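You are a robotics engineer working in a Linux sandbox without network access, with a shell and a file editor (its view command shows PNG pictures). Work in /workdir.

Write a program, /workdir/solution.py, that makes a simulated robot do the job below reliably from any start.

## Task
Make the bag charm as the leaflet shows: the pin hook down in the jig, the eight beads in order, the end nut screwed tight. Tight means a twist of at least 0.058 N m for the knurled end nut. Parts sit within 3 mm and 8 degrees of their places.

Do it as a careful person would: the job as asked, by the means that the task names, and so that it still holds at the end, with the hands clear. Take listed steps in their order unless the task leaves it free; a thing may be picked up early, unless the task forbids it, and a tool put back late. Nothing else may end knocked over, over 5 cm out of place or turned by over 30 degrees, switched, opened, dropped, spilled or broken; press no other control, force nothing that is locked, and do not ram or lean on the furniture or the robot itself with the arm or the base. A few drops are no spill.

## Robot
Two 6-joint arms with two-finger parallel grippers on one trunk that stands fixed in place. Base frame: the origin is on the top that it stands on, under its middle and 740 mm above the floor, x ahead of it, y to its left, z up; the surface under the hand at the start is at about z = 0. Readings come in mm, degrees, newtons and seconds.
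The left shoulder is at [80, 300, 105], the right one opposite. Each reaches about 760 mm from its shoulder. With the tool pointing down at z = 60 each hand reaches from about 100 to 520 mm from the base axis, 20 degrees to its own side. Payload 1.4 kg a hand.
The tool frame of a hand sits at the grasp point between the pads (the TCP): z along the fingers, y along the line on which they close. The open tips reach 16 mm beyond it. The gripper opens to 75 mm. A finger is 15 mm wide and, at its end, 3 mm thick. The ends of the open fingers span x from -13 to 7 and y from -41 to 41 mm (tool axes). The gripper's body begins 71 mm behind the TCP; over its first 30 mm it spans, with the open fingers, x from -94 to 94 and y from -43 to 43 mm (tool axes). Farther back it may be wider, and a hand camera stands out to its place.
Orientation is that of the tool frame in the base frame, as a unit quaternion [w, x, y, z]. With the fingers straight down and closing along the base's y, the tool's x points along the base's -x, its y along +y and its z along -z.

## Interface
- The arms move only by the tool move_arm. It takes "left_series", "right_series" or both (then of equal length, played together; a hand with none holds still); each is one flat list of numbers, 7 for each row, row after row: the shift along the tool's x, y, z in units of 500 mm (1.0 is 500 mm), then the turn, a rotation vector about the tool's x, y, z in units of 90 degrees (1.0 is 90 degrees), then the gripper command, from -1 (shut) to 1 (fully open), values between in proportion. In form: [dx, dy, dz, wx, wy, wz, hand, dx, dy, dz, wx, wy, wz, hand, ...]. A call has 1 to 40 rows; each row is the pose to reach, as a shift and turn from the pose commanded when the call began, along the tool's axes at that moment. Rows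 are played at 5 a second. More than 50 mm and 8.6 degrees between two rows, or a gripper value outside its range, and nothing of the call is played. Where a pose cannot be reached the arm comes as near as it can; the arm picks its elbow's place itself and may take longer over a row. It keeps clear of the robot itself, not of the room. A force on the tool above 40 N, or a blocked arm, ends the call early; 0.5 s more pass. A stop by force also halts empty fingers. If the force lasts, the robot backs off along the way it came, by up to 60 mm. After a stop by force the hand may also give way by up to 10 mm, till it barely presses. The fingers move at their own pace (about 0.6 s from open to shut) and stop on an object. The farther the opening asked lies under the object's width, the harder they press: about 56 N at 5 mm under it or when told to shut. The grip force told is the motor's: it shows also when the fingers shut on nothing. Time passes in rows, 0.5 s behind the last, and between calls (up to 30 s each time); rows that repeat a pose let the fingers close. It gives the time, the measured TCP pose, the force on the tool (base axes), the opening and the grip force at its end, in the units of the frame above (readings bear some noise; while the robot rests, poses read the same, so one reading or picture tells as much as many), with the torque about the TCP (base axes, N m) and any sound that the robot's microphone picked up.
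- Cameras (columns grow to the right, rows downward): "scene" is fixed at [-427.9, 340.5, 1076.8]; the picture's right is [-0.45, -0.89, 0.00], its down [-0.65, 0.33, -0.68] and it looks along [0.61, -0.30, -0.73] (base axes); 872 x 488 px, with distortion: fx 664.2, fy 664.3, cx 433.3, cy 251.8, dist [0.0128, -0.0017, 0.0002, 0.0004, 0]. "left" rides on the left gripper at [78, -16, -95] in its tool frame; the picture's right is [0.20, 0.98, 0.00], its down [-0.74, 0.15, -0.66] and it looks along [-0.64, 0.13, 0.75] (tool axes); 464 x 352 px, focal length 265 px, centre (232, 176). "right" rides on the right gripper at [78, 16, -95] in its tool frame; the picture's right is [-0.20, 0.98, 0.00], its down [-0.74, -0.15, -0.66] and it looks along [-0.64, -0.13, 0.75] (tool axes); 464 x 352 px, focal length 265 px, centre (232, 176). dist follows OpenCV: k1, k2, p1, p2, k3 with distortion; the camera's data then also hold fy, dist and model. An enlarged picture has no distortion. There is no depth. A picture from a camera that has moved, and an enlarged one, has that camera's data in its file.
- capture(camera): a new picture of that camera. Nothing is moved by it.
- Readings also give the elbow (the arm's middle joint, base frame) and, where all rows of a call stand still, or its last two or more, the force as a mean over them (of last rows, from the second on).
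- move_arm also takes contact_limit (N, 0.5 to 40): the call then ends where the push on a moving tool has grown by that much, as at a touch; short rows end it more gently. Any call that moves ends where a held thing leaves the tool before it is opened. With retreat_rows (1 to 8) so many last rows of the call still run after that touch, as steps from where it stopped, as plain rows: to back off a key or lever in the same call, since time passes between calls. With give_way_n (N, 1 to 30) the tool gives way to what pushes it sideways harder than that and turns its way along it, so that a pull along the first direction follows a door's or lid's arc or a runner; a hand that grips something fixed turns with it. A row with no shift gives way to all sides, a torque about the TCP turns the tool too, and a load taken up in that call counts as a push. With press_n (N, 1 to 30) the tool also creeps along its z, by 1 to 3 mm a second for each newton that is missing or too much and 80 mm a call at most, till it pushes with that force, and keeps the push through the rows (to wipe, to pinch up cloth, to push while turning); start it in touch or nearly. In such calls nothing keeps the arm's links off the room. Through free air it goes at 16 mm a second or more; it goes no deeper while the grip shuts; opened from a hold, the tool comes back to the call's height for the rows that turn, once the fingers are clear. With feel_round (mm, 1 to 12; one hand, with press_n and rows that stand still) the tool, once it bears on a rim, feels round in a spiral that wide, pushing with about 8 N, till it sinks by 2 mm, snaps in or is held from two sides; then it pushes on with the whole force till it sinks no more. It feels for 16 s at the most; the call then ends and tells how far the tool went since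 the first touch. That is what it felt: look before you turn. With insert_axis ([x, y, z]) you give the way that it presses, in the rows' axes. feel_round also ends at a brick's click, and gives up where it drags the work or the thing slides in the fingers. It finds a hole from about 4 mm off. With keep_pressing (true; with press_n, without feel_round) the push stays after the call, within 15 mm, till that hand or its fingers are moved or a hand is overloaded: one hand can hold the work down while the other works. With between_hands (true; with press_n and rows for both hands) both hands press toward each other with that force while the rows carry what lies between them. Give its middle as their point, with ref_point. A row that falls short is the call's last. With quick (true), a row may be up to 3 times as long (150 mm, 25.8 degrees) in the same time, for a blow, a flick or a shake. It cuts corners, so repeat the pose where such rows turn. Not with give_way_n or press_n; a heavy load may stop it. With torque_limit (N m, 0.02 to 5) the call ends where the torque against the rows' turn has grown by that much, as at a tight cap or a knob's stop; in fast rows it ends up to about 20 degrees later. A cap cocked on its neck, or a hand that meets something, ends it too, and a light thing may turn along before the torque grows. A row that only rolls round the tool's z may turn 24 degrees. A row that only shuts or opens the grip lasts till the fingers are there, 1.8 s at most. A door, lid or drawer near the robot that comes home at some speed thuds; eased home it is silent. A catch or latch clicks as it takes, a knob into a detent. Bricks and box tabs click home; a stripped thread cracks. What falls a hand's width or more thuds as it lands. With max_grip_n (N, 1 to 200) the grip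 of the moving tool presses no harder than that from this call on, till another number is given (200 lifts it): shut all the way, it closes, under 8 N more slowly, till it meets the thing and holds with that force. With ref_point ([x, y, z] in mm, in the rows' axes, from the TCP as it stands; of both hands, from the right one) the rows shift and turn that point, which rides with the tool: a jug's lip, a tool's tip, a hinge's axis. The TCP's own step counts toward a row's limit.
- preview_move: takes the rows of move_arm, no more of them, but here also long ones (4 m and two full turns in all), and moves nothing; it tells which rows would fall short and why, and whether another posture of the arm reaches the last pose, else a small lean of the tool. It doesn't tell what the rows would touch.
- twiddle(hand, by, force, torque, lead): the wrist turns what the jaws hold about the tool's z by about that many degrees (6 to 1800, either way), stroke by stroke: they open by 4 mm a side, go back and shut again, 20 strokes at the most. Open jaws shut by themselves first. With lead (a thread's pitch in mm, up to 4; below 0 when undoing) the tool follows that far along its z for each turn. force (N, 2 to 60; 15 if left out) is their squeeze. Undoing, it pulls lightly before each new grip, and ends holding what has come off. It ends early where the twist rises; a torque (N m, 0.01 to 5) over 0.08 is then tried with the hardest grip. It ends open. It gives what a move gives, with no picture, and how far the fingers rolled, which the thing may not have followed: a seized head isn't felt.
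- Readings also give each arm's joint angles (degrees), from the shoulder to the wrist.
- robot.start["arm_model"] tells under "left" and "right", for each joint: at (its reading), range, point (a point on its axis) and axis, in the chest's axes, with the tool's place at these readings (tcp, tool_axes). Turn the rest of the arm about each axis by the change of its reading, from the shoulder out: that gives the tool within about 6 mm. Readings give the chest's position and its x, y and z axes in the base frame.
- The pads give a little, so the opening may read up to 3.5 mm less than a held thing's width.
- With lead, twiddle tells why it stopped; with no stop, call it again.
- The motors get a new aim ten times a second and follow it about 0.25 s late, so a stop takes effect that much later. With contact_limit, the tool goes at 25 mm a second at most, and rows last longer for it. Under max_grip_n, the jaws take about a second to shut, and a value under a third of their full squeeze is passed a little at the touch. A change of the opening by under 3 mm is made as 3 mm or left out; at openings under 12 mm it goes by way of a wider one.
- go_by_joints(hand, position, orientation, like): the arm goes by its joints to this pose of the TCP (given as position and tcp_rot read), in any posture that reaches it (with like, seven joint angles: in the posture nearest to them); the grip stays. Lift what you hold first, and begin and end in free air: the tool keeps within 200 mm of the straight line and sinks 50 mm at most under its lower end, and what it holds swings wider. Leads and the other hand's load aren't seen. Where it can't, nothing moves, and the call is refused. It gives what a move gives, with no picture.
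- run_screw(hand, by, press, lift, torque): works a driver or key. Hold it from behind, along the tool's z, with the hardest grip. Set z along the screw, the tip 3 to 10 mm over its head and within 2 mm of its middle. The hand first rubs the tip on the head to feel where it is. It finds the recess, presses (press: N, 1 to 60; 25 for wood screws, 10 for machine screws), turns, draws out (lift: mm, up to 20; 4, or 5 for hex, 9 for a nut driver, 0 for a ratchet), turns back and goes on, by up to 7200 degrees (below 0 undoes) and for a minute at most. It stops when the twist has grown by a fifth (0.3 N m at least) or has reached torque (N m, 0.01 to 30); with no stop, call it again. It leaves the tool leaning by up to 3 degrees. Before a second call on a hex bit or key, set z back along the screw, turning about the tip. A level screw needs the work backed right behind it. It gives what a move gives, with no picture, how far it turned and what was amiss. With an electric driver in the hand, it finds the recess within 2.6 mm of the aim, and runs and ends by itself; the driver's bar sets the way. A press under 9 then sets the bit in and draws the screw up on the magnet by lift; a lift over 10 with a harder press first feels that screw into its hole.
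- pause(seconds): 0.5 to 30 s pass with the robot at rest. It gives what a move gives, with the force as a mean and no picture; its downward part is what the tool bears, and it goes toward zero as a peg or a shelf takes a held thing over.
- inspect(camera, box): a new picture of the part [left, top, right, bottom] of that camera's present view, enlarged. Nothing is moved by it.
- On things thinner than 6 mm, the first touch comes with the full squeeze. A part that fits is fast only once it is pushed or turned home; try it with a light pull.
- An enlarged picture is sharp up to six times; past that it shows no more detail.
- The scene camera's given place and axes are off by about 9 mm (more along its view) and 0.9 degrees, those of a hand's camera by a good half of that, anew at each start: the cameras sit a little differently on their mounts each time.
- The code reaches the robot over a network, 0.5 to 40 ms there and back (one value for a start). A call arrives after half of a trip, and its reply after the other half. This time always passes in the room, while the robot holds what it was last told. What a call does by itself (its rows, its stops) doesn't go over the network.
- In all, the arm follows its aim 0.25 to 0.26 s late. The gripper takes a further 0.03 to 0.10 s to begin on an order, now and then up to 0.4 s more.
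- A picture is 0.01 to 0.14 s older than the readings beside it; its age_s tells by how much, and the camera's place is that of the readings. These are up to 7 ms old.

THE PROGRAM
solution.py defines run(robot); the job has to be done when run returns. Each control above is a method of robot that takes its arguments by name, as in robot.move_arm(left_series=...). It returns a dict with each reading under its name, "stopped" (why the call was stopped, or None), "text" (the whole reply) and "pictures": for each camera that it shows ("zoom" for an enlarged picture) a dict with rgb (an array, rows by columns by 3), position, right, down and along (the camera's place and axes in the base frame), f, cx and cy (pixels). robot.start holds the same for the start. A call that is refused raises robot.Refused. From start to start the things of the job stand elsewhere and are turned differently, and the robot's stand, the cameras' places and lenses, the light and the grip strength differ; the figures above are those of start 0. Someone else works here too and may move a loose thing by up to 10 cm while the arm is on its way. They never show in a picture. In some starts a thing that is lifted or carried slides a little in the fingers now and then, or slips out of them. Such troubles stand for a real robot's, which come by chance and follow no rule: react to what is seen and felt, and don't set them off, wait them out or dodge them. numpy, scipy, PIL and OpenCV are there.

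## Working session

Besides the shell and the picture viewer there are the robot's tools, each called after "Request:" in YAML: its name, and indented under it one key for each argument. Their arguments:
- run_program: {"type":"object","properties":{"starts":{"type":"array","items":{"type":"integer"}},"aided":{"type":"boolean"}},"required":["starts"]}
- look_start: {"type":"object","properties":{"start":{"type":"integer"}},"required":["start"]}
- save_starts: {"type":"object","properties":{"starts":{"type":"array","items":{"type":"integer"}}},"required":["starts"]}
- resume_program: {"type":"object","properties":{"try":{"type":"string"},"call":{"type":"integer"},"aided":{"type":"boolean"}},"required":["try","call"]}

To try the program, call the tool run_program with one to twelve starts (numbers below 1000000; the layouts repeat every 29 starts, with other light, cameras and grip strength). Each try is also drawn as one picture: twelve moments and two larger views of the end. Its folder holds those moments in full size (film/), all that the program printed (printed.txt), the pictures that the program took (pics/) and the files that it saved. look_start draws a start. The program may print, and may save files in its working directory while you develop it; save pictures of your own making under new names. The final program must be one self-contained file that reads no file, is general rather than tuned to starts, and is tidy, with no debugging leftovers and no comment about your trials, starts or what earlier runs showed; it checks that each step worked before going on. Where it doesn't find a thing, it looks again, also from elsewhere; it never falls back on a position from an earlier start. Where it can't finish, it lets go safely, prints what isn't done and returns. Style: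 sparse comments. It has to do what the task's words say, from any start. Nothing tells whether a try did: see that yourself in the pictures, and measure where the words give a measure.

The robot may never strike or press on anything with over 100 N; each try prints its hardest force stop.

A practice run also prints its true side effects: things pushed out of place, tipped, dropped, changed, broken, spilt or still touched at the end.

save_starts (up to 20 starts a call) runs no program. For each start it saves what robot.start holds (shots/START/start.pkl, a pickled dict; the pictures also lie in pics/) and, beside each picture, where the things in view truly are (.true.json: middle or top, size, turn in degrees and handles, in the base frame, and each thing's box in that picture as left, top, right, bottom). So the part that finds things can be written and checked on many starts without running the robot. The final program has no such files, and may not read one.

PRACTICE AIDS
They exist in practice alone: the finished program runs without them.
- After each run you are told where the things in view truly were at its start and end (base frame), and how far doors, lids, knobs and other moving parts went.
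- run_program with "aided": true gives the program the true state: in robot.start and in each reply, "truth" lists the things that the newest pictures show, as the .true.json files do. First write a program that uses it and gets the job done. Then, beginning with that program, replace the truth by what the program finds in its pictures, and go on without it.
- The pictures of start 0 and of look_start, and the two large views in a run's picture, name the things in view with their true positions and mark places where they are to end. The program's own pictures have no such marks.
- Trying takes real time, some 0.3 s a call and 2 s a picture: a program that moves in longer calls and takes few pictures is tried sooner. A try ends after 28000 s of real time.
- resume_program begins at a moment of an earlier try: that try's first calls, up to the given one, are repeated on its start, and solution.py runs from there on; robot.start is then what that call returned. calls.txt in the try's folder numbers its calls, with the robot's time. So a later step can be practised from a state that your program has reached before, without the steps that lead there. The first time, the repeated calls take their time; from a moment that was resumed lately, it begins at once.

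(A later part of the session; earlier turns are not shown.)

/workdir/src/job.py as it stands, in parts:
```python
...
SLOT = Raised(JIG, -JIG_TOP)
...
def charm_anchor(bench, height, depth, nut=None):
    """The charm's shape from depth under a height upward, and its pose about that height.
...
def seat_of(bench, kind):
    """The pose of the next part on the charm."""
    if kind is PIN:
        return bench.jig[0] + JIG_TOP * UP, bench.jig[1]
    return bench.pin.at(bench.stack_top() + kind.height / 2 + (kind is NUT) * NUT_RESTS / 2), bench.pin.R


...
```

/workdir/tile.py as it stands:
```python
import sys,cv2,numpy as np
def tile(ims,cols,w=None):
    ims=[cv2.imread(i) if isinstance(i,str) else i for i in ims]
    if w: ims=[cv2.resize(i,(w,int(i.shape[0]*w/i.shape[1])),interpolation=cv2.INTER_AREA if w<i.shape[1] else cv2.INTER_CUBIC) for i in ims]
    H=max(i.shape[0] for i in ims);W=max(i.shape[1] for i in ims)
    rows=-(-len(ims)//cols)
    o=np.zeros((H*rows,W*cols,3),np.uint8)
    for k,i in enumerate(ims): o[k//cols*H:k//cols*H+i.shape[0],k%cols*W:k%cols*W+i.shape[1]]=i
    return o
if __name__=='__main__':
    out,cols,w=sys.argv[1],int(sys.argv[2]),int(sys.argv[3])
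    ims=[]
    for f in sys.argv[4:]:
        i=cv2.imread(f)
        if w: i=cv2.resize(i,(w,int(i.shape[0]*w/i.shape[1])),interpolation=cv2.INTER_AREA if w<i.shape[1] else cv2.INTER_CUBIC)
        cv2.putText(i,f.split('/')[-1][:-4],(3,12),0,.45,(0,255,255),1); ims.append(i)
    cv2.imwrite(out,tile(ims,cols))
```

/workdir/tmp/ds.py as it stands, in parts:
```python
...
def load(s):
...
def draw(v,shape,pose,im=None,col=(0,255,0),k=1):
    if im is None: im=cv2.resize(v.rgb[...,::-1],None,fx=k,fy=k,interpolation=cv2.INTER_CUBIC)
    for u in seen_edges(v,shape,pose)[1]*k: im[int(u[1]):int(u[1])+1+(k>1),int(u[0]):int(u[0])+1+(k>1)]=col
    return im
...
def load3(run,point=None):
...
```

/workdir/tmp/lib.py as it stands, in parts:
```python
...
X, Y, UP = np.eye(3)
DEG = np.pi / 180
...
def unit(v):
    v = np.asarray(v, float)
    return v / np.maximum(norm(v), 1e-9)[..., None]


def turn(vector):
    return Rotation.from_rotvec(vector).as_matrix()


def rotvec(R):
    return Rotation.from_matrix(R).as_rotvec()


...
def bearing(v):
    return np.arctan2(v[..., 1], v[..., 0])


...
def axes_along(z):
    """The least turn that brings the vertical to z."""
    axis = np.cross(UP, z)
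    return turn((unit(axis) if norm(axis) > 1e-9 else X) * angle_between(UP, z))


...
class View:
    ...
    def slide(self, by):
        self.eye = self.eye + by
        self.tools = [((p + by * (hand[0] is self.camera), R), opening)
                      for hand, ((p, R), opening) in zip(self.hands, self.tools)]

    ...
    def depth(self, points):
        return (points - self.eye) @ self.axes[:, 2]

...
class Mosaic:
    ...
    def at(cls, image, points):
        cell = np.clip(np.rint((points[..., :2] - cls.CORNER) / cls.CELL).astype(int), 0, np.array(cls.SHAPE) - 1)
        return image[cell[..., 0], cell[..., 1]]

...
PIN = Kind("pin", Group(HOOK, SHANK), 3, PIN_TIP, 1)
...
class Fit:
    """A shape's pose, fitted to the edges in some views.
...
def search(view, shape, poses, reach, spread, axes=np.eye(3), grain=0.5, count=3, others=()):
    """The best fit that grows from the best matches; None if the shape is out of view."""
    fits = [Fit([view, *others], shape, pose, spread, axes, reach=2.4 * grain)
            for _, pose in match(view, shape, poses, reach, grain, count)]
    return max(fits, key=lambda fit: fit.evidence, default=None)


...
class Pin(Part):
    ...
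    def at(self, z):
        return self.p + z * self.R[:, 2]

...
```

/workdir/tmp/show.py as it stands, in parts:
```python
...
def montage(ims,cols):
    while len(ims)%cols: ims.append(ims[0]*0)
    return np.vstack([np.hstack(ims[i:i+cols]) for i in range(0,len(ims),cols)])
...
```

```bash
cd /workdir; cat src/dev.py src/full.py tmp/resume.py tmp/show.py tmp/sum.sh tmp/lastv.py tmp/ed.py build.sh; ls runs | tail -30; du -sh runs; df -h . | tail -1
```

```text
# ---- development helpers
import pickle, time, traceback, base64, zlib, sys, os
np.set_printoptions(precision=2, suppress=True, linewidth=200)
LOG = []
OUT = open('out.txt', 'w', buffering=1)
T0 = time.time()
CALLS = [0]
def say(*a): print('%4.0f c%d' % (time.time() - T0, CALLS[0]), *a, file=OUT)
def caller(skip=('make_view', 'logged_view', 'zoom', 'close_up', 'capture', '<listcomp>', '<genexpr>', 'caller')):
    f = sys._getframe(1)
    while f.f_code.co_name in skip: f = f.f_back
    return f.f_code.co_name
_make_view = Bench.make_view
def logged_view(self, camera, picture):
    v = _make_view(self, camera, picture); tag = caller()
    v.entry = dict(tag=tag, side=v.camera.side, png=cv2.imencode('.jpg' if tag == 'gather_views' else '.png', v.rgb)[1], f=v.f, centre=v.centre, joints=v.joints, table=v.table, call=CALLS[0],
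                   hands=[(a.side, q, o) for a, q, o in v.hands], marks={}, n=len(LOG))
    LOG.append(v.entry); return v
Bench.make_view = logged_view
def mark(views, shape, fit):
    for v in views:
        if hasattr(v, 'entry'):
            uv = seen_edges(v, shape, fit.pose)[1]; old = v.entry['marks'].get(id(shape))
            if old is None or len(views) > 1 or fit.evidence >= old[2]: v.entry['marks'][id(shape)] = (uv.astype(np.float32), fit.score, fit.evidence if len(views) == 1 else 1e9)
_fit = Fit.__init__
def logged_fit(self, views, shape, *a, **k):
    _fit(self, views, shape, *a, **k); mark(views, shape, self)
Fit.__init__ = logged_fit
def state(b):
    return dict(errors=[c.errors for c in b.cameras], leaflet=b.leaflet, doubt=b.leaflet_doubt, boards=b.boards, jig=b.jig, rest=b.rest, more=dict(clutter=b.clutter, tight=b.tight), tables=b.tables,
                parts=[(p.kind.name, p.p, p.R) for p in b.parts], flags=[{k: v for k, v in vars(p).items() if k not in ('kind', 'p', 'R')} for p in b.parts],
                pin=None if b.pin is None else b.pin.pose, pinflags=None if b.pin is None else {k: v for k, v in vars(b.pin).items() if k not in ('kind', 'p', 'R')},
                arms={s: (a.aim, a.grip, a.reading and {k: v for k, v in a.reading.items() if k not in ('pictures', 'truth')}) for s, a in b.arms.items()}, call=CALLS[0])
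POINTS = []
def checkpoint(b, name): POINTS.append((name, pickle.loads(pickle.dumps(state(b))))); say('checkpoint', name)
def dump(b, **k):
    pickle.dump(dict(log=LOG, start={k: v for k, v in b.robot.start.items() if k != 'truth'}, state=state(b), points=POINTS, **k), open('log.pkl', 'wb'))
TRUTH = []
class Proxy:
    def __init__(self, robot, start=None):
        self.real, self.start, self.Refused = robot, start or robot.start, robot.Refused
    def __getattr__(self, name):
        def call(**k):
            CALLS[0] += 1
            r = getattr(self.real, name)(**k)
            if r.get('truth'): TRUTH[:] = r['truth']
            odd = [l for l in r.get('text', '').split('\n') if l.strip() and not l.startswith(('time', 'left_', 'right_', 'chest', 'left joints', 'right joints'))]
            if odd and name not in ('inspect', 'capture'): say('   TEXT', name, ' | '.join(odd)[:500])
            return r
        return call
def brief(x):
    if isinstance(x, Part): return '%s@%s z%s' % (x.kind.name if x.kind else 'pin', x.p.round(1), x.R[:, 2].round(2))
    if isinstance(x, Kind): return x.name
    if isinstance(x, Arm): return x.side
    if isinstance(x, Fit): return 'fit(%s z%s s%.2f e%.0f sh%.2f)' % (x.p.round(1), x.R[:, 2].round(2), x.score, x.evidence, x.shown)
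    if isinstance(x, View): return 'v%d' % x.entry['n'] if hasattr(x, 'entry') else 'view'
    if isinstance(x, np.ndarray): return str(x.round(2)) if x.size < 8 else 'arr'
    if isinstance(x, (str, bool, int, type(None))): return str(x)
    if isinstance(x, float): return '%.2f' % x
    if isinstance(x, (list, tuple)): return '(' + ','.join(map(brief, x[:4])) + ')' if len(x) < 5 else '[%d]' % len(x)
    if type(x).__name__ == 'Grasp': return 'grasp(%s hp%s axis%s open%.0f)' % (x.arm.side, x.p.round(1), x.R[:, 2].round(2), x.opening)
    return ''
DEPTH = [0]
def trace_calls(*names):
    def wrap_(fn):
        def traced(*a, **k):
            DEPTH[0] += 1; pad = ' ' * DEPTH[0]; head = fn.__name__ + '(' + ' '.join(filter(None, map(brief, a))) + ')'
            try: r = fn(*a, **k); say(pad + head, '->', brief(r)); return r
            except Trouble as e: say(pad + head, 'TROUBLE', e); raise
            except Exception as e: say(pad + head, 'TROUBLE BUG', traceback.format_exc()[-900:]); raise
            finally: DEPTH[0] -= 1
        return traced
    for n in names:
        if '.' in n: c, m = n.split('.'); setattr(globals()[c], m, wrap_(getattr(globals()[c], m)))
        else: globals()[n] = wrap_(globals()[n])
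STRAYS = []
_play = Arm.play
def logged_play(self, joints, *a, **k):
    why = _play(self, joints, *a, **k); p, R = self.read_pose()
    off, ang = norm(p - self.aim[0]), norm(rotvec(R.T @ self.aim[1])) / DEG
    if (off > 8 or ang > 2.5) and STRAYS.append(0) is None and len(STRAYS) < 12: say('   STRAYED %s %.1f mm %.1f deg rows %d' % (self.side, off, ang, len(joints)), self.joints / DEG, self.aimed_joints / DEG)
    return why
Arm.play = logged_play
def restore(b, S):
    for c, e in zip(b.cameras, S['errors']): c.errors = e
    b.leaflet, b.leaflet_doubt, b.boards, b.jig, b.rest, b.tables = [S[k] for k in ('leaflet', 'doubt', 'boards', 'jig', 'rest', 'tables')]
    b.parts = [Part(KINDS[k], (p, R)) for k, p, R in S['parts']]
    for p, f in zip(b.parts, S['flags']): vars(p).update(f)
    b.pin = None if S['pin'] is None else Pin(S['pin'])
    if b.pin: vars(b.pin).update(S['pinflags'])
    for s, a in b.arms.items(): a.aim, a.grip, a.reading = S['arms'][s]
    vars(b).update(S.get('more', {}))
def dev_bench(robot):
    if 'RESUME' not in globals(): return Bench(Proxy(robot))
    D = pickle.loads(zlib.decompress(base64.b64decode(RESUME)))
    for p in D['start']['pictures'].values(): p['rgb'] = np.zeros(p['rgb'], np.uint8)
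    b = Bench(Proxy(robot, D['start'])); restore(b, D['state']); CALLS[0] = D['state']['call']
    for a in b.arms.values():
        a.reading = robot.start if 'left_position' in robot.start else a.reading
        if a.strayed(6): a.aim = a.read_pose()
    return b
trace_calls('hunt','find_part','find_pin','examine','examine_pin','plan','take','carry','put_down','measure','align','refit','confirm','lower','beside_pin','spot_held',
            'stance','straighten','nut_gap','sound_out','sweep','let_go','recover','crown_grasp','Bench.park')
_go=Arm.go
def logged_go(self,p,R=None,**k):
    r=_go(self,p,R,**k); say('      go',self.side,p.round(1),'err',(self.pose[0]-p).round(1),'F',self.reading[self.side+'_force'],'open',self.opening); return r
Arm.go=logged_go
def say_truth(b):
    if not TRUTH or b.jig is None: return
    b.robot.capture(camera='scene')
    say('TRUTH',' | '.join('%s %s y%.0f t%.0f'%(t['name'].split()[0],np.array(t['centre'],int),t['yaw'],t['tilt']) for t in sorted(TRUTH,key=lambda t:t['centre'][2]) if norm((t['centre']-b.jig[0])[:2])<25 and t['name'].split()[0] in('charm','purple','knurled')))
def stepped(fn):
    def step(b,*a):
        say('STEP',fn.__name__,*map(brief,a))
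        try: fn(b,*a)
        except Trouble as e: say('MISHAP',fn.__name__,e); raise
        except Exception as e: say('MISHAP BUG',traceback.format_exc()[-1200:]); raise
        finally: dump(b)
        if fn.__name__=='take_stock': say('jig',b.jig[0],bearing(b.jig[1][:,0])/DEG,'rest',b.rest and b.rest[0],' '.join(map(brief,b.parts)))
        say_truth(b); checkpoint(b,'%s%d'%(fn.__name__,len(b.charm())))
    return step
for n in ('take_stock','stand_pin','thread','start_nut','screw','recover'): globals()[n]=stepped(globals()[n])
_confirm=confirm
def confirm(b,part,*a):
    f=_confirm(b,part,*a)
    if f and part.kind.square: say('CUBE yaw',wrap(bearing(f.R[:,0])-bearing(b.jig[1][:,0]),np.pi/2)/DEG)
    return f
def run(robot):
    b=dev_bench(robot)
    try: finish(b)
    except Exception as e: say(traceback.format_exc()); print('FAILED',e)
    import resource; say('END rss',resource.getrusage(0).ru_maxrss/1e3,'cpu',time.process_time())
    dump(b)
# resume.py RUN POINT exp.py : builds solution.py that goes on from a checkpoint
import sys,pickle,glob,zlib,base64,subprocess
run,point,*exps=sys.argv[1:]
path=glob.glob('/workdir/runs/'+run.replace('_','_start'))[0]
D=pickle.load(open(path+'/log.pkl','rb')); S=D['state'] if point=='end' else [s for n,s in D['points'] if n==point][-1]
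for p in D['start']['pictures'].values(): p['rgb']=p['rgb'].shape
open('/workdir/tmp/state.py','w').write('RESUME = %r\nPOINT_NAME = %r\n'%(base64.b64encode(zlib.compress(pickle.dumps(dict(start=D['start'],state=S)))),point))
subprocess.run(['./build.sh','solution.py','src/dev.py','tmp/state.py']+exps,cwd='/workdir')
print(path.split('/')[-1],'call',S['call'])
import sys,pickle,glob,cv2,numpy as np
def render(e,w=340):
    im=cv2.imdecode(e['png'],1)[...,::-1].copy(); k=w/im.shape[1]
    im=cv2.resize(im,None,fx=k,fy=k,interpolation=cv2.INTER_AREA); s=''
    for uv,score,_ in e['marks'].values():
        for u in (uv*k).astype(int): im[max(u[1],0):u[1]+1,max(u[0],0):u[0]+1]=(0,255,0)
        s+=' %.2f'%score
    cv2.putText(im,'%d %s %s%s'%(e['n'],e['side'][0],e['tag'][:10],s[:22]),(2,12),0,.42,(0,255,255),1)
    out=np.zeros((int(w*352/464),w,3),np.uint8); h=min(len(out),len(im)); out[:h,:im.shape[1]]=im[:h,:w]; return out
def montage(ims,cols):
    while len(ims)%cols: ims.append(ims[0]*0)
    return np.vstack([np.hstack(ims[i:i+cols]) for i in range(0,len(ims),cols)])
if __name__=='__main__':
    ims=[];w=340
    for a in sys.argv[1:]:
        if a[0]=='w': w=int(a[1:])
        elif '_' in a: L=pickle.load(open(glob.glob('/workdir/runs/'+a.replace('_','_start'))[0]+'/log.pkl','rb'))['log']
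        elif a[0].isalpha(): ims+=[render(e,w) for e in L if e['tag']==a]
        elif '-' in a: i,j=map(int,a.split('-')); ims+=[render(e,w) for e in L[i:j+1]]
        else: ims.append(render(L[int(a)],w))
    cv2.imwrite('/workdir/tmp/o.png',montage(ims,min(len(ims),1380//w)))
#!/bin/bash
for d in /workdir/runs/$1_start*; do echo "== ${d##*/}"; grep -h "MISHAP\|BUG\|TRUTH.*purple\|CUBE\|END rss\|TEXT" $d/out.txt | grep -v "torque grew" | cut -c1-${2:-170} | head -${3:-24}; done
import sys,pickle,glob,subprocess
args=[]
for r in sys.argv[2:]:
    n=len(pickle.load(open(glob.glob('/workdir/runs/'+r.replace('_','_start'))[0]+'/log.pkl','rb'))['log'])
    args+=[r,'%d-%d'%(n-int(sys.argv[1]),n-1)]
subprocess.run(['python','/workdir/tmp/show.py','w276']+args)
def sub(path, old, new):
    path='/workdir/src/'+path+'.py'
    s=open(path).read(); assert s.count(old)==1,(path,old,s.count(old)); open(path,'w').write(s.replace(old,new))
def replace_def(path, name, new):
    import re
    path='/workdir/src/'+path+'.py'; s=open(path).read()
    m=re.search(r'^( *)(def|class) %s\b.*?\n(?=\n*(\1|)\S|\Z)'%name, s, re.S|re.M); ind=m.group(1)
    lines=s[m.start():].split('\n'); n=1
    while n<len(lines) and (not lines[n].strip() or lines[n].startswith(ind+' ')): n+=1
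    while not lines[n-1].strip(): n-=1
    open(path,'w').write(s[:m.start()]+new.strip('\n')+'\n'+'\n'.join(lines[n:]))
#!/bin/bash
# build.sh out extra...
out=$1; shift
cat $(for m in kin world arm vision shapes calib scene survey find plan job; do [ -f src/$m.py ] && echo src/$m.py; done) "$@" > $out
010_start2
010_start24
010_start26
010_start3
010_start4
010_start5
010_start8
011_start2
011_start27
011_start9
012_start2
012_start27
012_start9
013_start2
013_start27
013_start9
014_start9
015_start9
016_start27
017_start27
018_start27
019_start27
020_start27
021_start27
022_start0
022_start15
022_start19
022_start3
022_start5
022_start9
3.3G	runs
/dev/vda        252G  4.7G   77G   6% /
```

```bash
cd /workdir; grep -n "stance\|STEP\|MISHAP\|TRUTH" runs/022_start5/out.txt | cut -c1-200 | head -70
```

```text
1:   0 c0 STEP take_stock
10: 155 c126 TRUTH 
12: 155 c126 STEP stand_pin
38: 227 c164   stance() -> ([280.17  98.16  34.31],arr)
44: 241 c180   stance() -> ([280.25  98.07  34.29],arr)
50: 258 c200   stance() -> ([280.42  97.89  34.07],arr)
52: 259 c201 TRUTH charm [280 100  93] y90 t0
54: 259 c201 STEP thread gold
85: 303 c237 TRUTH charm [280 100  93] y90 t0
87: 303 c237 STEP thread teal
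117: 345 c274 TRUTH charm [280 100  93] y90 t0
119: 345 c274 STEP thread white
149: 378 c307 TRUTH charm [280 100  93] y90 t0
151: 378 c307 STEP thread orange
189: 424 c350 TRUTH charm [280 100  93] y90 t0
191: 424 c350 STEP thread white
222: 468 c389 TRUTH charm [280 100  93] y90 t0
224: 468 c389 STEP thread purple
268: 529 c453 TRUTH charm [280 100  93] y90 t0 | purple [281 100 133] y-89 t0
270: 529 c453 STEP thread teal
309: 574 c497 TRUTH charm [280 100  93] y90 t0 | purple [280 100 133] y-89 t0
311: 574 c497 STEP thread gold
313: 574 c497 MISHAP thread no place to look from
314: 574 c497 STEP traced
319: 585 c504    stance() -> ([280.3   98.36  34.25],arr)
325: 610 c523    stance() -> ([280.27  98.14  34.2 ],arr)
331: 635 c541    stance() -> ([280.06  97.86  34.28],arr)
334: 636 c542 TRUTH charm [280  99  93] y90 t0 | purple [280  99 133] y-89 t0
336: 636 c542 STEP thread gold
338: 636 c542 MISHAP thread no place to look from
339: 636 c542 STEP traced
344: 646 c549    stance() -> ([280.    97.73  34.16],arr)
350: 669 c567    stance() -> ([279.94  97.77  34.11],arr)
356: 695 c585    stance() -> ([279.89  97.72  34.04],arr)
362: 723 c604    stance() -> ([279.89  97.81  34.08],arr)
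369: 739 c616 MISHAP traced the pin leans in the jig
370: 739 c616 STEP traced
375: 748 c623    stance() -> ([279.87  97.81  34.12],arr)
381: 772 c640    stance() -> ([279.88  97.99  34.62],arr)
387: 796 c658    stance() -> ([279.86  97.99  34.29],arr)
390: 797 c659 TRUTH charm [280 100  93] y90 t0 | purple [280 100 133] y-89 t0
392: 797 c659 STEP thread gold
394: 797 c659 MISHAP thread no place to look from
395: 797 c659 STEP traced
400: 807 c666    stance() -> ([279.81  97.8   34.13],arr)
406: 830 c683    stance() -> ([279.92  97.81  34.1 ],arr)
412: 849 c698    stance() -> ([279.98  98.29  34.72],arr)
418: 872 c716    stance() -> ([279.89  98.17  34.68],arr)
425: 889 c726 MISHAP traced the pin leans in the jig
426: 889 c726 STEP traced
431: 899 c733    stance() -> ([279.83  97.89  34.13],arr)
437: 922 c748    stance() -> ([280.05  98.34  34.63],arr)
443: 944 c763    stance() -> ([279.83  98.14  34.34],arr)
449: 968 c781    stance() -> ([279.73  98.17  34.37],arr)
456: 986 c793 MISHAP traced the pin leans in the jig
457: 986 c793 STEP traced
462: 995 c800    stance() -> ([280.01  98.05  34.16],arr)
468:1025 c819    stance() -> ([279.91  97.94  34.06],arr)
474:1056 c837    stance() -> ([279.98  97.84  34.05],arr)
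480:1083 c854    stance() -> ([280.12  98.15  34.63],arr)
487:1102 c865 MISHAP traced the pin leans in the jig
```

```bash
cd /workdir; cat src/calib.py; cat tmp/ds.py | head -60; cat tmp/lay.py; cat tmp/t23.py
```

```text
# ------------------------------------------------------------- calibration

class Mark:
    """A thing at rest that the cameras are calibrated on: x, y, z and yaw."""

    def __init__(self, place, yaw=0.0, level=None, doubt=6.0):
        self.state = np.r_[place, yaw]
        self.level, self.doubt = place[2] if level is None else level, doubt

    @property
    def pose(self):
        return self.state[:3], spin(2, self.state[3])


class Sighting:
    """The direction, and perhaps the distance, at which a camera saw a point of a mark."""

    def __init__(self, view, mark, uv, blur, point=(0, 0, 0), distance=None):
        self.camera, self.joints, self.mark, self.point = view.camera, view.joints, mark, point
        self.direction = view.ray(uv) @ view.axes
        self.noise = np.hypot(blur / view.f, 0.0006)
        self.distance = distance


def damped(off):
    """Misfit vectors, shortened where they are too long to be trusted."""
    size = norm(off)[..., None] + 1e-9
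    return (off * np.sqrt(4 * np.log1p(size ** 2 / 4)) / size).ravel()


def adjust(cameras, sightings, tips=()):
    """Fits the cameras' and joints' errors and the marks' places to all sightings.

    The points of the sightings in tips are fingertips, in the tool's axes.
    """
    marks = list(dict.fromkeys(s.mark for s in sightings))
    ends = np.cumsum([0] + [len(camera.errors) for camera in cameras])
    usual, spread = (np.concatenate([getattr(camera, name) for camera in cameras]) for name in ("USUAL", "SPREAD"))
    groups = [[s for s in sightings if s.camera is camera] for camera in cameras]
    sightings = sum(groups, [])
    joints = [np.reshape([s.joints for s in group], (-1, 6)) for group in groups]
    index = np.array([marks.index(s.mark) for s in sightings])
    point, direction, noise = (np.array([getattr(s, name) for s in sightings], float) for name in ("point", "direction", "noise"))
    distance = np.array([s.distance or np.inf for s in sightings])
    first = np.array([mark.state for mark in marks])
    level, doubt = np.array([(mark.level, mark.doubt) for mark in marks]).T
    cache = {}

    def misfits(x):
        errors = np.split(usual + x[:ends[-1]] * spread, ends[1:-1])
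        for camera, q, e in zip(cameras, joints, errors):
            if camera not in cache or np.any(cache[camera][0] != e):
                cache[camera] = (e, *camera.camera_pose(q, e))
        eye, axes = (np.concatenate([cache[camera][k] for camera in cameras]) for k in (1, 2))
        states = first + x[ends[-1]:].reshape(-1, 4) * [1, 1, 1, 0.02]
        world = states[index, :3] + np.einsum("nij,nj->ni", spin(2, states[index, 3]), point)
        seen = np.einsum("ni,nij->nj", world - eye, axes)
        off = np.c_[np.cross(unit(seen), direction) / noise[:, None], (norm(seen) / distance - np.isfinite(distance)) / 0.012]
        mounts = {arm: arm.camera_in_tool(errors[cameras.index(arm)]) for arm in {s.camera for s in tips}}
        aside = [np.cross(unit((s.point - mounts[s.camera][0]) @ mounts[s.camera][1]), s.direction) / s.noise for s in tips]
        return np.concatenate([damped(off), damped(np.reshape(aside, (-1, 3))), x[:ends[-1]], x[ends[-1]:] / 200,
                               (states[:, 2] - level) / doubt])

    x = np.r_[(np.concatenate([camera.errors for camera in cameras]) - usual) / spread, np.zeros(first.size)]
    result = least_squares(misfits, x, max_nfev=30, xtol=1e-4, ftol=1e-4)
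    for camera, e in zip(cameras, np.split(usual + result.x[:ends[-1]] * spread, ends[1:-1])):
        camera.errors = e
    for mark, state in zip(marks, first + result.x[ends[-1]:].reshape(-1, 4) * [1, 1, 1, 0.02]):
        mark.state = state
    for s, off in zip(sightings, result.fun[:4 * len(sightings)].reshape(-1, 4)):
        s.misfit = off


def clusters(places, radius, count):
    """Index lists of the biggest groups of places that lie within radius of one of them."""
    near = norm(places[:, None, :2] - places[None, :, :2]) < radius
    groups = []
    while near.any() and len(groups) < count:
        members = np.flatnonzero(near[near.sum(1).argmax()])
        groups.append(members)
        near[:, members] = near[members] = False
    return groups


def rest_level(kind, z):
    """The height of a standing part's middle, on the table or on a board, whichever is nearer z."""
    return kind.height / 2 + BOARD_TOP * (z > kind.height / 2 + BOARD_TOP / 2)


def calibrate_roughly(cameras, blobs, tips):
    """Calibrates on colour blobs (view, kind's name, position); gives the beads as (kind, mark)."""
    beads = []
    for radius, blur, names in ((70, 4.0, ("purple", "orange", "pink", "green")), (28, 1.5, BLOBS), (14, 0.7, BLOBS), (11, 0.5, BLOBS)):
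        known, beads, sightings = beads, [], []
        for name in names:
            kind, seen = KINDS[name], [(view, uv) for view, n, uv in blobs if n == name]
            for view, _ in seen:
                view.update()
            places = np.reshape([view.on_level(uv, kind.height / 2 + 5) for view, uv in seen], (-1, 3))
            for members in clusters(places, radius, kind.count):
                mark = Mark(np.median(places[members], 0))
                for other, before in known:
                    if other is kind and radius < 20 and norm(before.state[:2] - mark.state[:2]) < 12:
                        mark.level, mark.doubt = rest_level(kind, before.state[2]), 3.0 if radius > 12 else 1.5
                if len(members) > 1:
                    beads.append((kind, mark))
                    vague = 2.5 if name in ("gold", "white") else 1
                    sightings += [Sighting(view, mark, uv, vague * blur * view.f / 265) for view, uv in (seen[i] for i in members)]
        if sightings:
            adjust(cameras, sightings, tips)
    return beads


def fingertip(view, sign):
    """A sighting of one open finger's tip in an enlarged picture of its own camera, or None."""
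    arm = view.camera
    (p, R), opening = view.tools[[hand[0] for hand in view.hands].index(arm)]
    view.tools = []
    point = np.array([6, sign * (opening / 2 + 2), 16])
    tip = p + R @ point
    fit = search(view, Solid(FINGER * [1, sign, 1], [], 0.25), [(tip, R)], 14, [5, 5, 0.01] + [1e-4] * 3,
                 axes_along(unit(tip - view.eye)), grain=0.25)
    return Sighting(view, None, view.project(fit.p), 1.0, point) if fit and fit.score > 0.35 else None
import sys,pickle,json,time,types,glob;sys.path.insert(0,'/workdir');sys.path.insert(0,'/workdir/tmp')
from tile import tile
from lib import *
import lib
np.set_printoptions(precision=2,suppress=True,linewidth=200)
RUNS={int(r.split('start')[1]):r for r in glob.glob('/workdir/runs/00[78]_start*')}
NAME={'gold':'gold','teal':'teal','white':'white','large':'orange','purple':'purple','knurled':'nut','pink':'pink','green':'green','black':'black'}
def things(s):
    T=[]
    for c in ('scene','left','right'):
        for t in json.load(open(f'/workdir/shots/{s%29}/pics/000_{c}.true.json'))['things']:
            if not any(u['name']==t['name'] and u['centre']==t['centre'] for u in T): T.append(t)
    return T
def truth(s):
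    T=things(s)
    return [(NAME[t['name'].split()[0]],np.array(t['centre']),t['tilt'],t['yaw']) for t in T if t['name'].split()[0] in NAME]
def load(s):
    D=pickle.load(open(RUNS[s]+'/log.pkl','rb'))
    b=Bench(types.SimpleNamespace(start=D['start'])); cams={c.side:c for c in b.cameras}; V=[]
    for e in D['log']:
        if e['tag']=='survey': b.note_table(cams[e['side']],cv2.imdecode(e['png'],1))
    for e in D['log']:
        v=View.__new__(View); v.camera=cams[e['side']]; v.table=np.median(b.tables[e['side']],0); v.rgb=cv2.imdecode(e['png'],1); v.f=e['f']; v.centre=e['centre']; v.size=np.array(v.rgb.shape[1::-1]); v.joints=e['joints']; v.fields={}
        v.hands=[]
        for arm,(c,r) in zip(b.arms.values(),e['arms']):
            op=e.get('opening',75); H=hand_spheres(arm.side,op)[:,:3]; C=c[:len(H)]
            R=Rotation.align_vectors(C-C.mean(0),H-H.mean(0))[0].as_matrix(); p=C.mean(0)-R@H.mean(0)
            v.hands.append((arm,v.joints if arm is v.camera else ik(arm.side,p,R)[0],op))
        v.update(); v.e=e; v.tag=e['tag']; V.append(v)
    b.leaflet,_=find_leaflet([V[0]]); b.leaflet_doubt=30
    return b,V
def draw(v,shape,pose,im=None,col=(0,255,0),k=1):
    if im is None: im=cv2.resize(v.rgb[...,::-1],None,fx=k,fy=k,interpolation=cv2.INTER_CUBIC)
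    for u in seen_edges(v,shape,pose)[1]*k: im[int(u[1]):int(u[1])+1+(k>1),int(u[0]):int(u[0])+1+(k>1)]=col
    return im
def crop(im,uv,r,w=200):
    return cv2.resize(cv2.getRectSubPix(im,(int(2*r),int(2*r)),(float(uv[0]),float(uv[1]))),(w,w),interpolation=cv2.INTER_CUBIC)
def rough(s):
    b,V=load(s)
    b.tips=[t for t in [fingertip(v,v.e['s']) for v in V if v.tag=='finger' and v.e['s']] if t]
    blobs=[(v,k,uv) for v in V if v.tag in('tile','survey') for k,uv,_ in colour_blobs(v,b.hidden(v))]
    beads=calibrate_roughly(b.cameras,blobs,b.tips)
    for v in V: v.update()
    return b,V,beads
def fine(b,V,beads,use_truth=None,dist=False):
    S=[]
    for v in V:
        if v.tag not in('blob','tile'): continue
        for k,m in beads:
            p=m.state[:3]
            if not v.inside(v.project(p),14*v.f/v.depth(p)): continue
            poses=[(p,spin(2,a*DEG)) for a in (np.arange(0,90,10) if k.name in('purple','green') else [0])]
            f=search(v,k.shape,poses,6,[20,20,20,.01,.01,1] if v.tag=='blob' else [5,5,5,.01,.01,1],count=2)
            if f is None or f.score<.35: continue
            s=Sighting(v,m,v.project(f.p),.5,distance=norm(f.p-v.eye) if dist and v.tag=='blob' else None); s.view=v; s.fit=f; s.kind=k; S.append(s)
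    for k,m in beads: m.level=rest_level(k,m.state[2]-2); m.doubt=.5
    adjust(b.cameras,S,b.tips)
    for v in V: v.update()
    return S
def cal(s):
from ds import *
JIGS={0:(233,-47,135),1:(180,-50),2:(280,50),3:(280,150),4:(280,150),5:(280,100),6:(280,-50),7:(280,-50),8:(180,-100),9:(180,0),10:(280,50),11:(350,-20,0),12:(180,50),13:(280,150),14:(230,0),15:(280,150),16:(180,-50),17:(280,50),18:(280,50),19:(280,100),20:(280,150),21:(280,50),22:(280,50),23:(280,-50),24:(305,-191,135),25:(280,150),26:(280,0),27:(280,0),28:(180,50)}
def allthings(s):
    T=[]
    for c in ('scene','left','right'):
        for t in json.load(open(f'/workdir/shots/{s}/pics/000_{c}.true.json'))['things']:
            if not any(u['name']==t['name'] and u['centre']==t['centre'] for u in T): T.append(t)
    return T
def layout(s):
    start=pickle.load(open(f'/workdir/shots/{s}/start.pkl','rb')); b=Bench(types.SimpleNamespace(start=start)); T=allthings(s)
    get=lambda n:[t for t in T if t['name']==n]
    P=lambda t:(np.array(t['centre'])*[1,1,0],spin(2,t['yaw']*DEG))
    b.boards=[P(t) for t in get('bead board')]
    pin=get('charm pin')[0]; way=spin(2,(pin['yaw']-90)*DEG)@X
    b.pin=Pin((np.array(pin['centre'])*[1,1,0]+21.5*UP-59.35*way,np.c_[UP,np.cross(way,UP),way]))
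    b.rest=(b.pin.at(63.5)*[1,1,0],spin(2,(pin['yaw']-90)*DEG))
    b.leaflet=find_leaflet([b.make_view(b.scene,start['pictures']['scene'])])[0]; b.leaflet_doubt=15
    if get('leaflet'):
        t=get('leaflet')[0]; R=spin(2,t['yaw']*DEG); b.leaflet=(np.array(t['centre'])*[1,1,0]-R@Y*67,t['yaw']*DEG)
    b.clutter=np.full(Mosaic.SHAPE,500.,np.float32)
    for k,c,tilt,yaw in truth(s): b.parts.append(Part(KINDS[k],(c,spin(2,yaw*DEG)@spin(1,tilt*DEG))))
    j=JIGS[s]+(90,); b.jig=(np.array([j[0],j[1],0.]),spin(2,j[2]*DEG))
    return b,T
from lay import *
def tell(g):
    if g is None: return 'NONE'
    p,R=g.tool(*g.part.pose); 
    z=g.p[2] if g.part.kind is not PIN else -g.p@g.R[:,2]
    return '%s t%.0f/%.0f z%.0f o%.0f'%(g.arm.side[0],np.degrees(np.arctan2(-R[2,0],-R[2,2])),np.degrees(np.arcsin(R[2,1])),z,g.opening-g.width)
for s in map(int,sys.argv[1:]):
    b,T=layout(s); t=time.time(); out=[]
    def do(part,goal):
        g=plan(b,part,goal)
        if g is None:
            G=onto_table(b,part); g=plan(b,part,G,True); r=g and G(g)
            out.append('%s STAGE %s -> %s'%(part.kind.name,tell(g),r and (r[1][:,2],r[3])))
        else: r=goal(g); out.append('%s %s'%(part.kind.name[:2],tell(g))+' d%.0f'%(r[3][2]-seat))
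    seat=33.5; do(b.pin,into_jig(b)); t1=time.time()-t
    b.pin=Pin((b.jig[0]+JIG_TOP*UP,b.jig[1])); top=COLLAR
    for n in ORDER+['nut']:
        k=KINDS[n]; c=[p for p in b.parts if p.kind is k and not p.placed]; part=c[0] if c else None
        seat=33.5+top+k.height/2
        if part: do(part,onto_pin(b,k,top+k.height/2+2))
        else: part=Part(k,(0,0)); b.parts.append(part)
        part.p,part.R,part.placed=b.pin.at(top+k.height/2),b.pin.R,True; top+=k.height
    print(s,'%.0f/%.0fs'%(t1,time.time()-t),' | '.join(out),flush=True)
```

```bash
cd /workdir; sed -n 60,200p tmp/ds.py; ./build.sh tmp/lib.py; python - <<'E'
import pickle
for r in ('5','3','9','19','0'):
    D=pickle.load(open(f'/workdir/runs/022_start{r}/log.pkl','rb'))
    print(r,[(e['n'],e['side'][0]) for e in D['log'] if e['tag']=='anchored_view' and e['f']<900][:60])
E
```

```text
def cal(s):
    b,V=load(s); C=pickle.load(open(f'/workdir/tmp/cal{s}.pkl','rb'))
    for c,e in zip(b.cameras,C['errors']): c.errors=e
    for v in V: v.update()
    return b,V,C
def load2(run):
    D=pickle.load(open(glob.glob(f'/workdir/runs/{run}')[0]+'/log.pkl','rb')); S=D['state']
    b=Bench(types.SimpleNamespace(start=D['start'])); cams={c.side:c for c in b.cameras}; V=[]
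    for c,e in zip(b.cameras,S['errors']): c.errors=e
    b.leaflet,b.leaflet_doubt,b.boards,b.jig,b.rest,b.tables=[S[k] for k in('leaflet','doubt','boards','jig','rest','tables')]
    b.parts=[Part(KINDS[k],(p,R)) for k,p,R in S['parts']]
    for e in D['log']:
        v=View.__new__(View); v.camera=cams[e['side']]; v.table=e['table']; v.rgb=cv2.imdecode(e['png'],1); v.f=e['f']; v.centre=e['centre']; v.size=np.array(v.rgb.shape[1::-1]); v.joints=e['joints']; v.fields={}
        v.hands=[(cams[s],q,o) for s,q,o in e['hands']]; v.update(); v.e=e; v.tag=e['tag']; V.append(v)
    b.D=D
    return b,V
def bgr(v): return v.rgb[...,::-1].copy()
def restore(b,S):
    for c,e in zip(b.cameras,S['errors']): c.errors=e
    b.leaflet,b.leaflet_doubt,b.boards,b.jig,b.rest,b.tables=[S[k] for k in('leaflet','doubt','boards','jig','rest','tables')]
    b.parts=[Part(KINDS[k],(p,R)) for k,p,R in S['parts']]
    for p,f in zip(b.parts,S['flags']): vars(p).update(f)
    b.pin=None if S['pin'] is None else Pin(S['pin'])
    if b.pin: vars(b.pin).update(S['pinflags'])
    for s,a in b.arms.items(): a.aim,a.grip,a.reading=S['arms'][s]
    vars(b).update(S.get('more',{}))
def load3(run,point=None):
    D=pickle.load(open(glob.glob('/workdir/runs/'+run.replace('_','_start'))[0]+'/log.pkl','rb'))
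    b=Bench(types.SimpleNamespace(start=D['start'])); cams={c.side:c for c in b.cameras}; V=[]
    restore(b,D['state'] if point is None else [s for n,s in D['points'] if n==point][-1])
    for e in D['log']:
        v=View.__new__(View); v.camera=cams[e['side']]; v.table=e['table']; v.rgb=cv2.imdecode(e['png'],1); v.f=e['f']; v.centre=e['centre']; v.size=np.array(v.rgb.shape[1::-1]); v.joints=e['joints']; v.fields={}
        v.hands=[(cams[s],q,o) for s,q,o in e['hands']]; v.update(); v.e=e; v.tag=e['tag']; V.append(v)
    b.D=D
    return b,V
def wides(V): return [v for v in V if v.tag=='scene_tiles'][:9]+[v for v in V if v.tag=='look_round' and v.f<300]
5 [(106, 'r'), (108, 'r'), (111, 'l'), (112, 'l'), (113, 'l'), (114, 'l'), (115, 'l'), (116, 'l'), (117, 'l'), (118, 'l'), (119, 'l'), (124, 'l'), (126, 'l'), (128, 'l'), (132, 'l'), (136, 'l'), (138, 'l'), (140, 'l'), (143, 'l'), (147, 'l'), (149, 'l'), (151, 'l'), (154, 'l'), (158, 'l'), (160, 'l'), (162, 'l'), (164, 'l'), (166, 'l'), (169, 'l'), (173, 'l'), (175, 'l'), (177, 'l'), (180, 'l'), (184, 'l'), (187, 'l'), (190, 'l'), (193, 'l'), (196, 'l'), (199, 'l'), (204, 'l'), (209, 'l'), (212, 'l'), (214, 'l'), (216, 'l'), (218, 'l'), (221, 'l'), (222, 'l'), (223, 'l'), (224, 'l'), (225, 'l'), (226, 'l'), (227, 'l'), (228, 'l'), (229, 'l'), (230, 'l'), (231, 'l'), (232, 'l'), (233, 'l'), (234, 'l'), (235, 'l')]
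3 [(122, 'r'), (124, 'r'), (126, 'r'), (129, 'l'), (130, 'l'), (131, 'l'), (132, 'l'), (133, 'l'), (134, 'l'), (135, 'l'), (136, 'l'), (137, 'l'), (138, 'l'), (139, 'l'), (140, 'l'), (141, 'l'), (142, 'l'), (143, 'l'), (144, 'l'), (145, 'l'), (146, 'l'), (147, 'l'), (148, 'l'), (149, 'l'), (150, 'l'), (151, 'l'), (152, 'l'), (153, 'l'), (154, 'l'), (155, 'l'), (156, 'l'), (157, 'l'), (158, 'l'), (159, 'l'), (160, 'l'), (161, 'l'), (162, 'l'), (163, 'l'), (164, 'l'), (165, 'l'), (166, 'l'), (167, 'l'), (168, 'l')]
9 [(122, 'r'), (124, 'r'), (127, 'r'), (128, 'r'), (129, 'l'), (130, 'r'), (131, 'r'), (135, 'r'), (137, 'r'), (145, 'r'), (147, 'r'), (154, 'l'), (156, 'l'), (158, 'l'), (161, 'l'), (165, 'r'), (166, 'r'), (188, 'r'), (190, 'r'), (192, 'r'), (194, 'r'), (201, 'r'), (203, 'r'), (205, 'r'), (212, 'l'), (214, 'l'), (216, 'l'), (218, 'l'), (220, 'l'), (224, 'l'), (229, 'r'), (231, 'r'), (233, 'r'), (238, 'r'), (239, 'r'), (250, 'r'), (252, 'r'), (260, 'r'), (263, 'r'), (265, 'r'), (269, 'r'), (270, 'r'), (271, 'r'), (272, 'r'), (294, 'r'), (295, 'r')]
19 [(173, 'l'), (176, 'l'), (179, 'l'), (180, 'l'), (181, 'l'), (182, 'l'), (183, 'l'), (184, 'l'), (185, 'l'), (186, 'l'), (187, 'l'), (188, 'l'), (332, 'l'), (334, 'l'), (336, 'l'), (338, 'l'), (342, 'l'), (346, 'l'), (348, 'l'), (351, 'l'), (355, 'l'), (357, 'l'), (359, 'l'), (362, 'l'), (366, 'l'), (368, 'l'), (370, 'l'), (373, 'l'), (377, 'l'), (379, 'l'), (381, 'l'), (384, 'l'), (388, 'l'), (391, 'l'), (393, 'l'), (395, 'l'), (399, 'l'), (403, 'l'), (405, 'l'), (407, 'l'), (410, 'l'), (414, 'l'), (415, 'l'), (419, 'l'), (420, 'l'), (424, 'l'), (425, 'l'), (429, 'l'), (430, 'l'), (434, 'l'), (436, 'l'), (438, 'l'), (440, 'l'), (444, 'l'), (450, 'l'), (454, 'l'), (456, 'l'), (458, 'l'), (460, 'l'), (462, 'l')]
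0 [(277, 'r'), (280, 'r'), (283, 'r'), (286, 'r'), (290, 'r'), (291, 'r'), (295, 'r'), (297, 'r'), (299, 'r'), (301, 'r'), (305, 'r'), (309, 'l'), (311, 'l'), (313, 'l'), (316, 'l'), (320, 'r'), (322, 'r'), (324, 'r'), (326, 'r'), (328, 'r'), (330, 'r'), (332, 'r'), (336, 'r'), (340, 'l'), (342, 'l'), (346, 'l'), (348, 'l'), (350, 'l'), (352, 'l'), (354, 'l'), (356, 'l'), (358, 'l'), (360, 'l'), (362, 'l'), (365, 'l'), (369, 'r'), (371, 'r'), (373, 'r'), (375, 'r'), (382, 'r'), (384, 'r'), (386, 'r'), (389, 'r'), (399, 'r'), (401, 'r'), (403, 'r'), (405, 'r'), (407, 'r'), (409, 'r'), (411, 'r'), (418, 'r'), (420, 'r'), (422, 'r'), (424, 'r'), (435, 'r'), (436, 'r'), (598, 'r'), (600, 'r'), (604, 'l'), (605, 'l')]
```

```bash
cd /workdir; export OMP_NUM_THREADS=1 OPENBLAS_NUM_THREADS=1; cat > tmp/t40.py <<'E'
from ds import *
import show
run,point=sys.argv[1:3]
b,V=load3(run,None if point=='end' else point)
c0=b.D['state']['call'] if point=='end' else [s for n,s in b.D['points'] if n==point][-1]['call']
lo,hi=map(int,sys.argv[3:5])
if b.pin is None or not b.pin.placed:
    b.pin=Pin(seat_of(b,PIN)); b.pin.placed=True
pin=b.pin; middle=pin.at(62); shape=charm_anchor(b,0.,0.)[0]; ims=[]
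leans=[turn(b.jig[1]@[x*DEG,y*DEG,0]) for x in(-3,-1,1,3) for y in np.arange(-24,25,2)]
poses=[(pin.p+19*(l[:,2]-UP),l@pin.R) for l in leans]
for v in V[lo:hi]:
    if v.tag!='anchored_view' or 176/v.f*v.depth(middle)<70: continue
    ray=unit(b.jig[0]-v.eye)
    f=search(v,SLOT,[(pin.p,b.jig[1])],10,[8,8,3,.003,.003,.003],axes_along(ray),grain=.3); v.slide(pin.p-f.p)
    side=unit(np.cross(UP,ray))
    g=search(v,shape,poses,2,[1,1,.4,.1,.1,.02],grain=.7)
    j=Fit([v],SLOT,(pin.p,b.jig[1]),[3,3,3,.03,.03,.03],axes_along(ray))
    T=b.jig[1]@j.R.T
    print(v.e['n'],v.camera.side[0],'bear %.0f el %.0f'%(bearing(-ray)/DEG,np.degrees(np.arcsin(-ray[2]))),'jig %.2f/%.2f'%(f.score,j.score),rotvec(T)/DEG,'pin %.2f'%g.score,'lean mm raw %.1f  corr %.1f'%(140*g.R[:,2]@side,140*(T@g.R[:,2])@side),'base %.1f'%((g.p-pin.p)@side))
    im=draw(v,SLOT,j.pose); ims.append(draw(v,shape,g.pose,im,(0,0,255)))
cv2.imwrite('/workdir/tmp/o.png',show.montage(ims[:6],3))
E
cd tmp; python t40.py 022_5 stand_pin1 100 122; python t40.py 022_3 end 120 140; python t40.py 022_5 thread8 220 260
```

```text
111 l bear 147 el 42 jig 0.72/0.72 [ 0.65 -0.03  0.02] pin 0.58 lean mm raw 3.2  corr 1.9 base 0.2
112 l bear 117 el 41 jig 0.68/0.69 [ 0.87 -0.05  0.33] pin 0.55 lean mm raw 2.8  corr 1.7 base 0.1
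114 l bear 148 el 42 jig 0.72/0.73 [0.68 0.04 0.13] pin 0.53 lean mm raw 2.2  corr 0.8 base 0.1
115 l bear 117 el 42 jig 0.67/0.69 [ 0.84 -0.16  0.22] pin 0.57 lean mm raw 2.0  corr 0.7 base 0.1
117 l bear 147 el 41 jig 0.72/0.73 [ 0.42 -0.1   0.09] pin 0.56 lean mm raw 1.9  corr 0.9 base 0.2
118 l bear 117 el 41 jig 0.66/0.68 [ 0.87 -0.11  0.29] pin 0.57 lean mm raw 1.6  corr 0.4 base 0.1
119 l bear 176 el 33 jig 0.76/0.77 [ 0.52 -0.1   0.22] pin 0.65 lean mm raw 2.3  corr 1.0 base 0.0
129 l bear 147 el 41 jig 0.72/0.73 [-0.54  0.    0.1 ] pin 0.58 lean mm raw -1.7  corr -0.6 base 0.2
130 l bear 167 el 33 jig 0.67/0.73 [-0.16 -0.09 -1.76] pin 0.61 lean mm raw 0.3  corr 0.5 base -0.2
131 l bear 147 el 41 jig 0.58/0.72 [-1.27  0.78  1.43] pin 0.57 lean mm raw -4.2  corr -0.5 base 0.0
132 l bear 147 el 41 jig 0.73/0.74 [-0.44 -0.03  0.2 ] pin 0.54 lean mm raw -1.4  corr -0.5 base 0.2
133 l bear 147 el 41 jig 0.72/0.73 [-0.41 -0.06  0.08] pin 0.57 lean mm raw -1.3  corr -0.5 base 0.2
134 l bear 147 el 41 jig 0.72/0.73 [-0.5   0.03  0.03] pin 0.56 lean mm raw -1.6  corr -0.6 base 0.2
135 l bear 167 el 33 jig 0.66/0.75 [-0.11 -0.29 -2.01] pin 0.64 lean mm raw 0.3  corr 0.4 base -0.3
136 l bear 148 el 41 jig 0.57/0.72 [-1.2   0.77  1.45] pin 0.56 lean mm raw -4.0  corr -0.7 base 0.1
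137 l bear 148 el 41 jig 0.73/0.73 [-0.51  0.    0.09] pin 0.56 lean mm raw -1.7  corr -0.6 base 0.2
138 l bear 167 el 33 jig 0.65/0.75 [-0.09 -0.08 -2.19] pin 0.65 lean mm raw 0.6  corr 0.7 base -0.3
139 l bear 147 el 41 jig 0.72/0.72 [-0.54  0.01  0.07] pin 0.58 lean mm raw -1.6  corr -0.5 base 0.2
222 l bear 118 el 42 jig 0.57/0.59 [ 0.89 -0.03  0.25] pin 0.44 lean mm raw 2.0  corr 0.9 base 0.3
223 l bear 177 el 33 jig 0.69/0.70 [ 0.6  -0.12  0.32] pin 0.44 lean mm raw 1.5  corr 0.0 base 0.5
225 l bear 147 el 41 jig 0.65/0.66 [ 0.69 -0.05  0.06] pin 0.44 lean mm raw 2.4  corr 0.9 base 0.0
226 l bear 117 el 42 jig 0.58/0.61 [ 1.06 -0.03  0.15] pin 0.43 lean mm raw 2.0  corr 0.8 base 0.2
227 l bear 177 el 33 jig 0.70/0.70 [ 0.42 -0.14  0.24] pin 0.46 lean mm raw 1.1  corr 0.1 base 0.2
229 l bear 147 el 41 jig 0.65/0.66 [ 0.78 -0.03  0.15] pin 0.45 lean mm raw 2.0  corr 0.4 base -0.3
230 l bear 117 el 42 jig 0.57/0.59 [0.98 0.07 0.27] pin 0.44 lean mm raw 1.7  corr 0.8 base -0.1
231 l bear 117 el 42 jig 0.59/0.61 [ 0.92 -0.01  0.32] pin 0.43 lean mm raw 1.6  corr 0.6 base -0.1
232 l bear 177 el 33 jig 0.69/0.69 [ 0.37 -0.13  0.09] pin 0.47 lean mm raw 0.8  corr -0.1 base -0.2
234 l bear 147 el 42 jig 0.65/0.66 [ 0.77 -0.04  0.07] pin 0.44 lean mm raw 2.5  corr 0.9 base -0.3
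235 l bear 118 el 41 jig 0.58/0.60 [0.94 0.01 0.26] pin 0.43 lean mm raw 2.1  corr 1.1 base -0.3
236 l bear 177 el 33 jig 0.69/0.69 [ 0.43 -0.14  0.13] pin 0.46 lean mm raw 1.2  corr 0.1 base -0.2
238 l bear 147 el 42 jig 0.65/0.66 [ 0.76 -0.06  0.11] pin 0.44 lean mm raw 2.8  corr 1.2 base -0.4
239 l bear 117 el 42 jig 0.58/0.60 [0.97 0.05 0.26] pin 0.43 lean mm raw 1.9  corr 0.9 base -0.2
240 l bear 176 el 33 jig 0.69/0.69 [ 0.49 -0.15  0.18] pin 0.47 lean mm raw 1.3  corr 0.1 base -0.1
242 l bear 147 el 42 jig 0.65/0.66 [0.8  0.04 0.02] pin 0.45 lean mm raw 2.7  corr 1.1 base -0.3
243 l bear 117 el 41 jig 0.57/0.60 [0.96 0.03 0.39] pin 0.43 lean mm raw 1.9  corr 0.9 base -0.1
244 l bear 177 el 33 jig 0.69/0.70 [ 0.38 -0.14  0.11] pin 0.47 lean mm raw 1.2  corr 0.3 base -0.1
246 l bear 117 el 42 jig 0.58/0.60 [ 0.93 -0.05  0.33] pin 0.43 lean mm raw 2.1  corr 1.0 base -0.2
247 l bear 176 el 33 jig 0.68/0.69 [ 0.45 -0.19  0.13] pin 0.47 lean mm raw 1.3  corr 0.2 base -0.1
249 l bear 148 el 42 jig 0.65/0.66 [ 0.79 -0.02  0.11] pin 0.45 lean mm raw 2.8  corr 1.2 base -0.4
250 l bear 117 el 42 jig 0.58/0.60 [ 0.92 -0.02  0.19] pin 0.43 lean mm raw 2.3  corr 1.2 base -0.3
252 l bear 148 el 42 jig 0.65/0.66 [ 0.78 -0.03  0.08] pin 0.44 lean mm raw 2.8  corr 1.2 base -0.4
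253 l bear 118 el 42 jig 0.57/0.59 [ 0.93 -0.07  0.23] pin 0.43 lean mm raw 2.0  corr 0.8 base -0.2
254 l bear 117 el 41 jig 0.59/0.60 [ 0.94 -0.02  0.28] pin 0.42 lean mm raw 1.9  corr 0.9 base -0.0
255 l bear 177 el 33 jig 0.69/0.70 [ 0.4  -0.13  0.04] pin 0.47 lean mm raw 1.4  corr 0.4 base -0.1
257 l bear 147 el 42 jig 0.65/0.66 [0.75 0.02 0.1 ] pin 0.44 lean mm raw 2.5  corr 1.0 base -0.2
258 l bear 117 el 42 jig 0.58/0.60 [ 0.92 -0.09  0.29] pin 0.43 lean mm raw 2.2  corr 1.0 base -0.1
259 l bear 177 el 33 jig 0.68/0.69 [ 0.45 -0.22  0.13] pin 0.48 lean mm raw 1.4  corr 0.3 base -0.1
```

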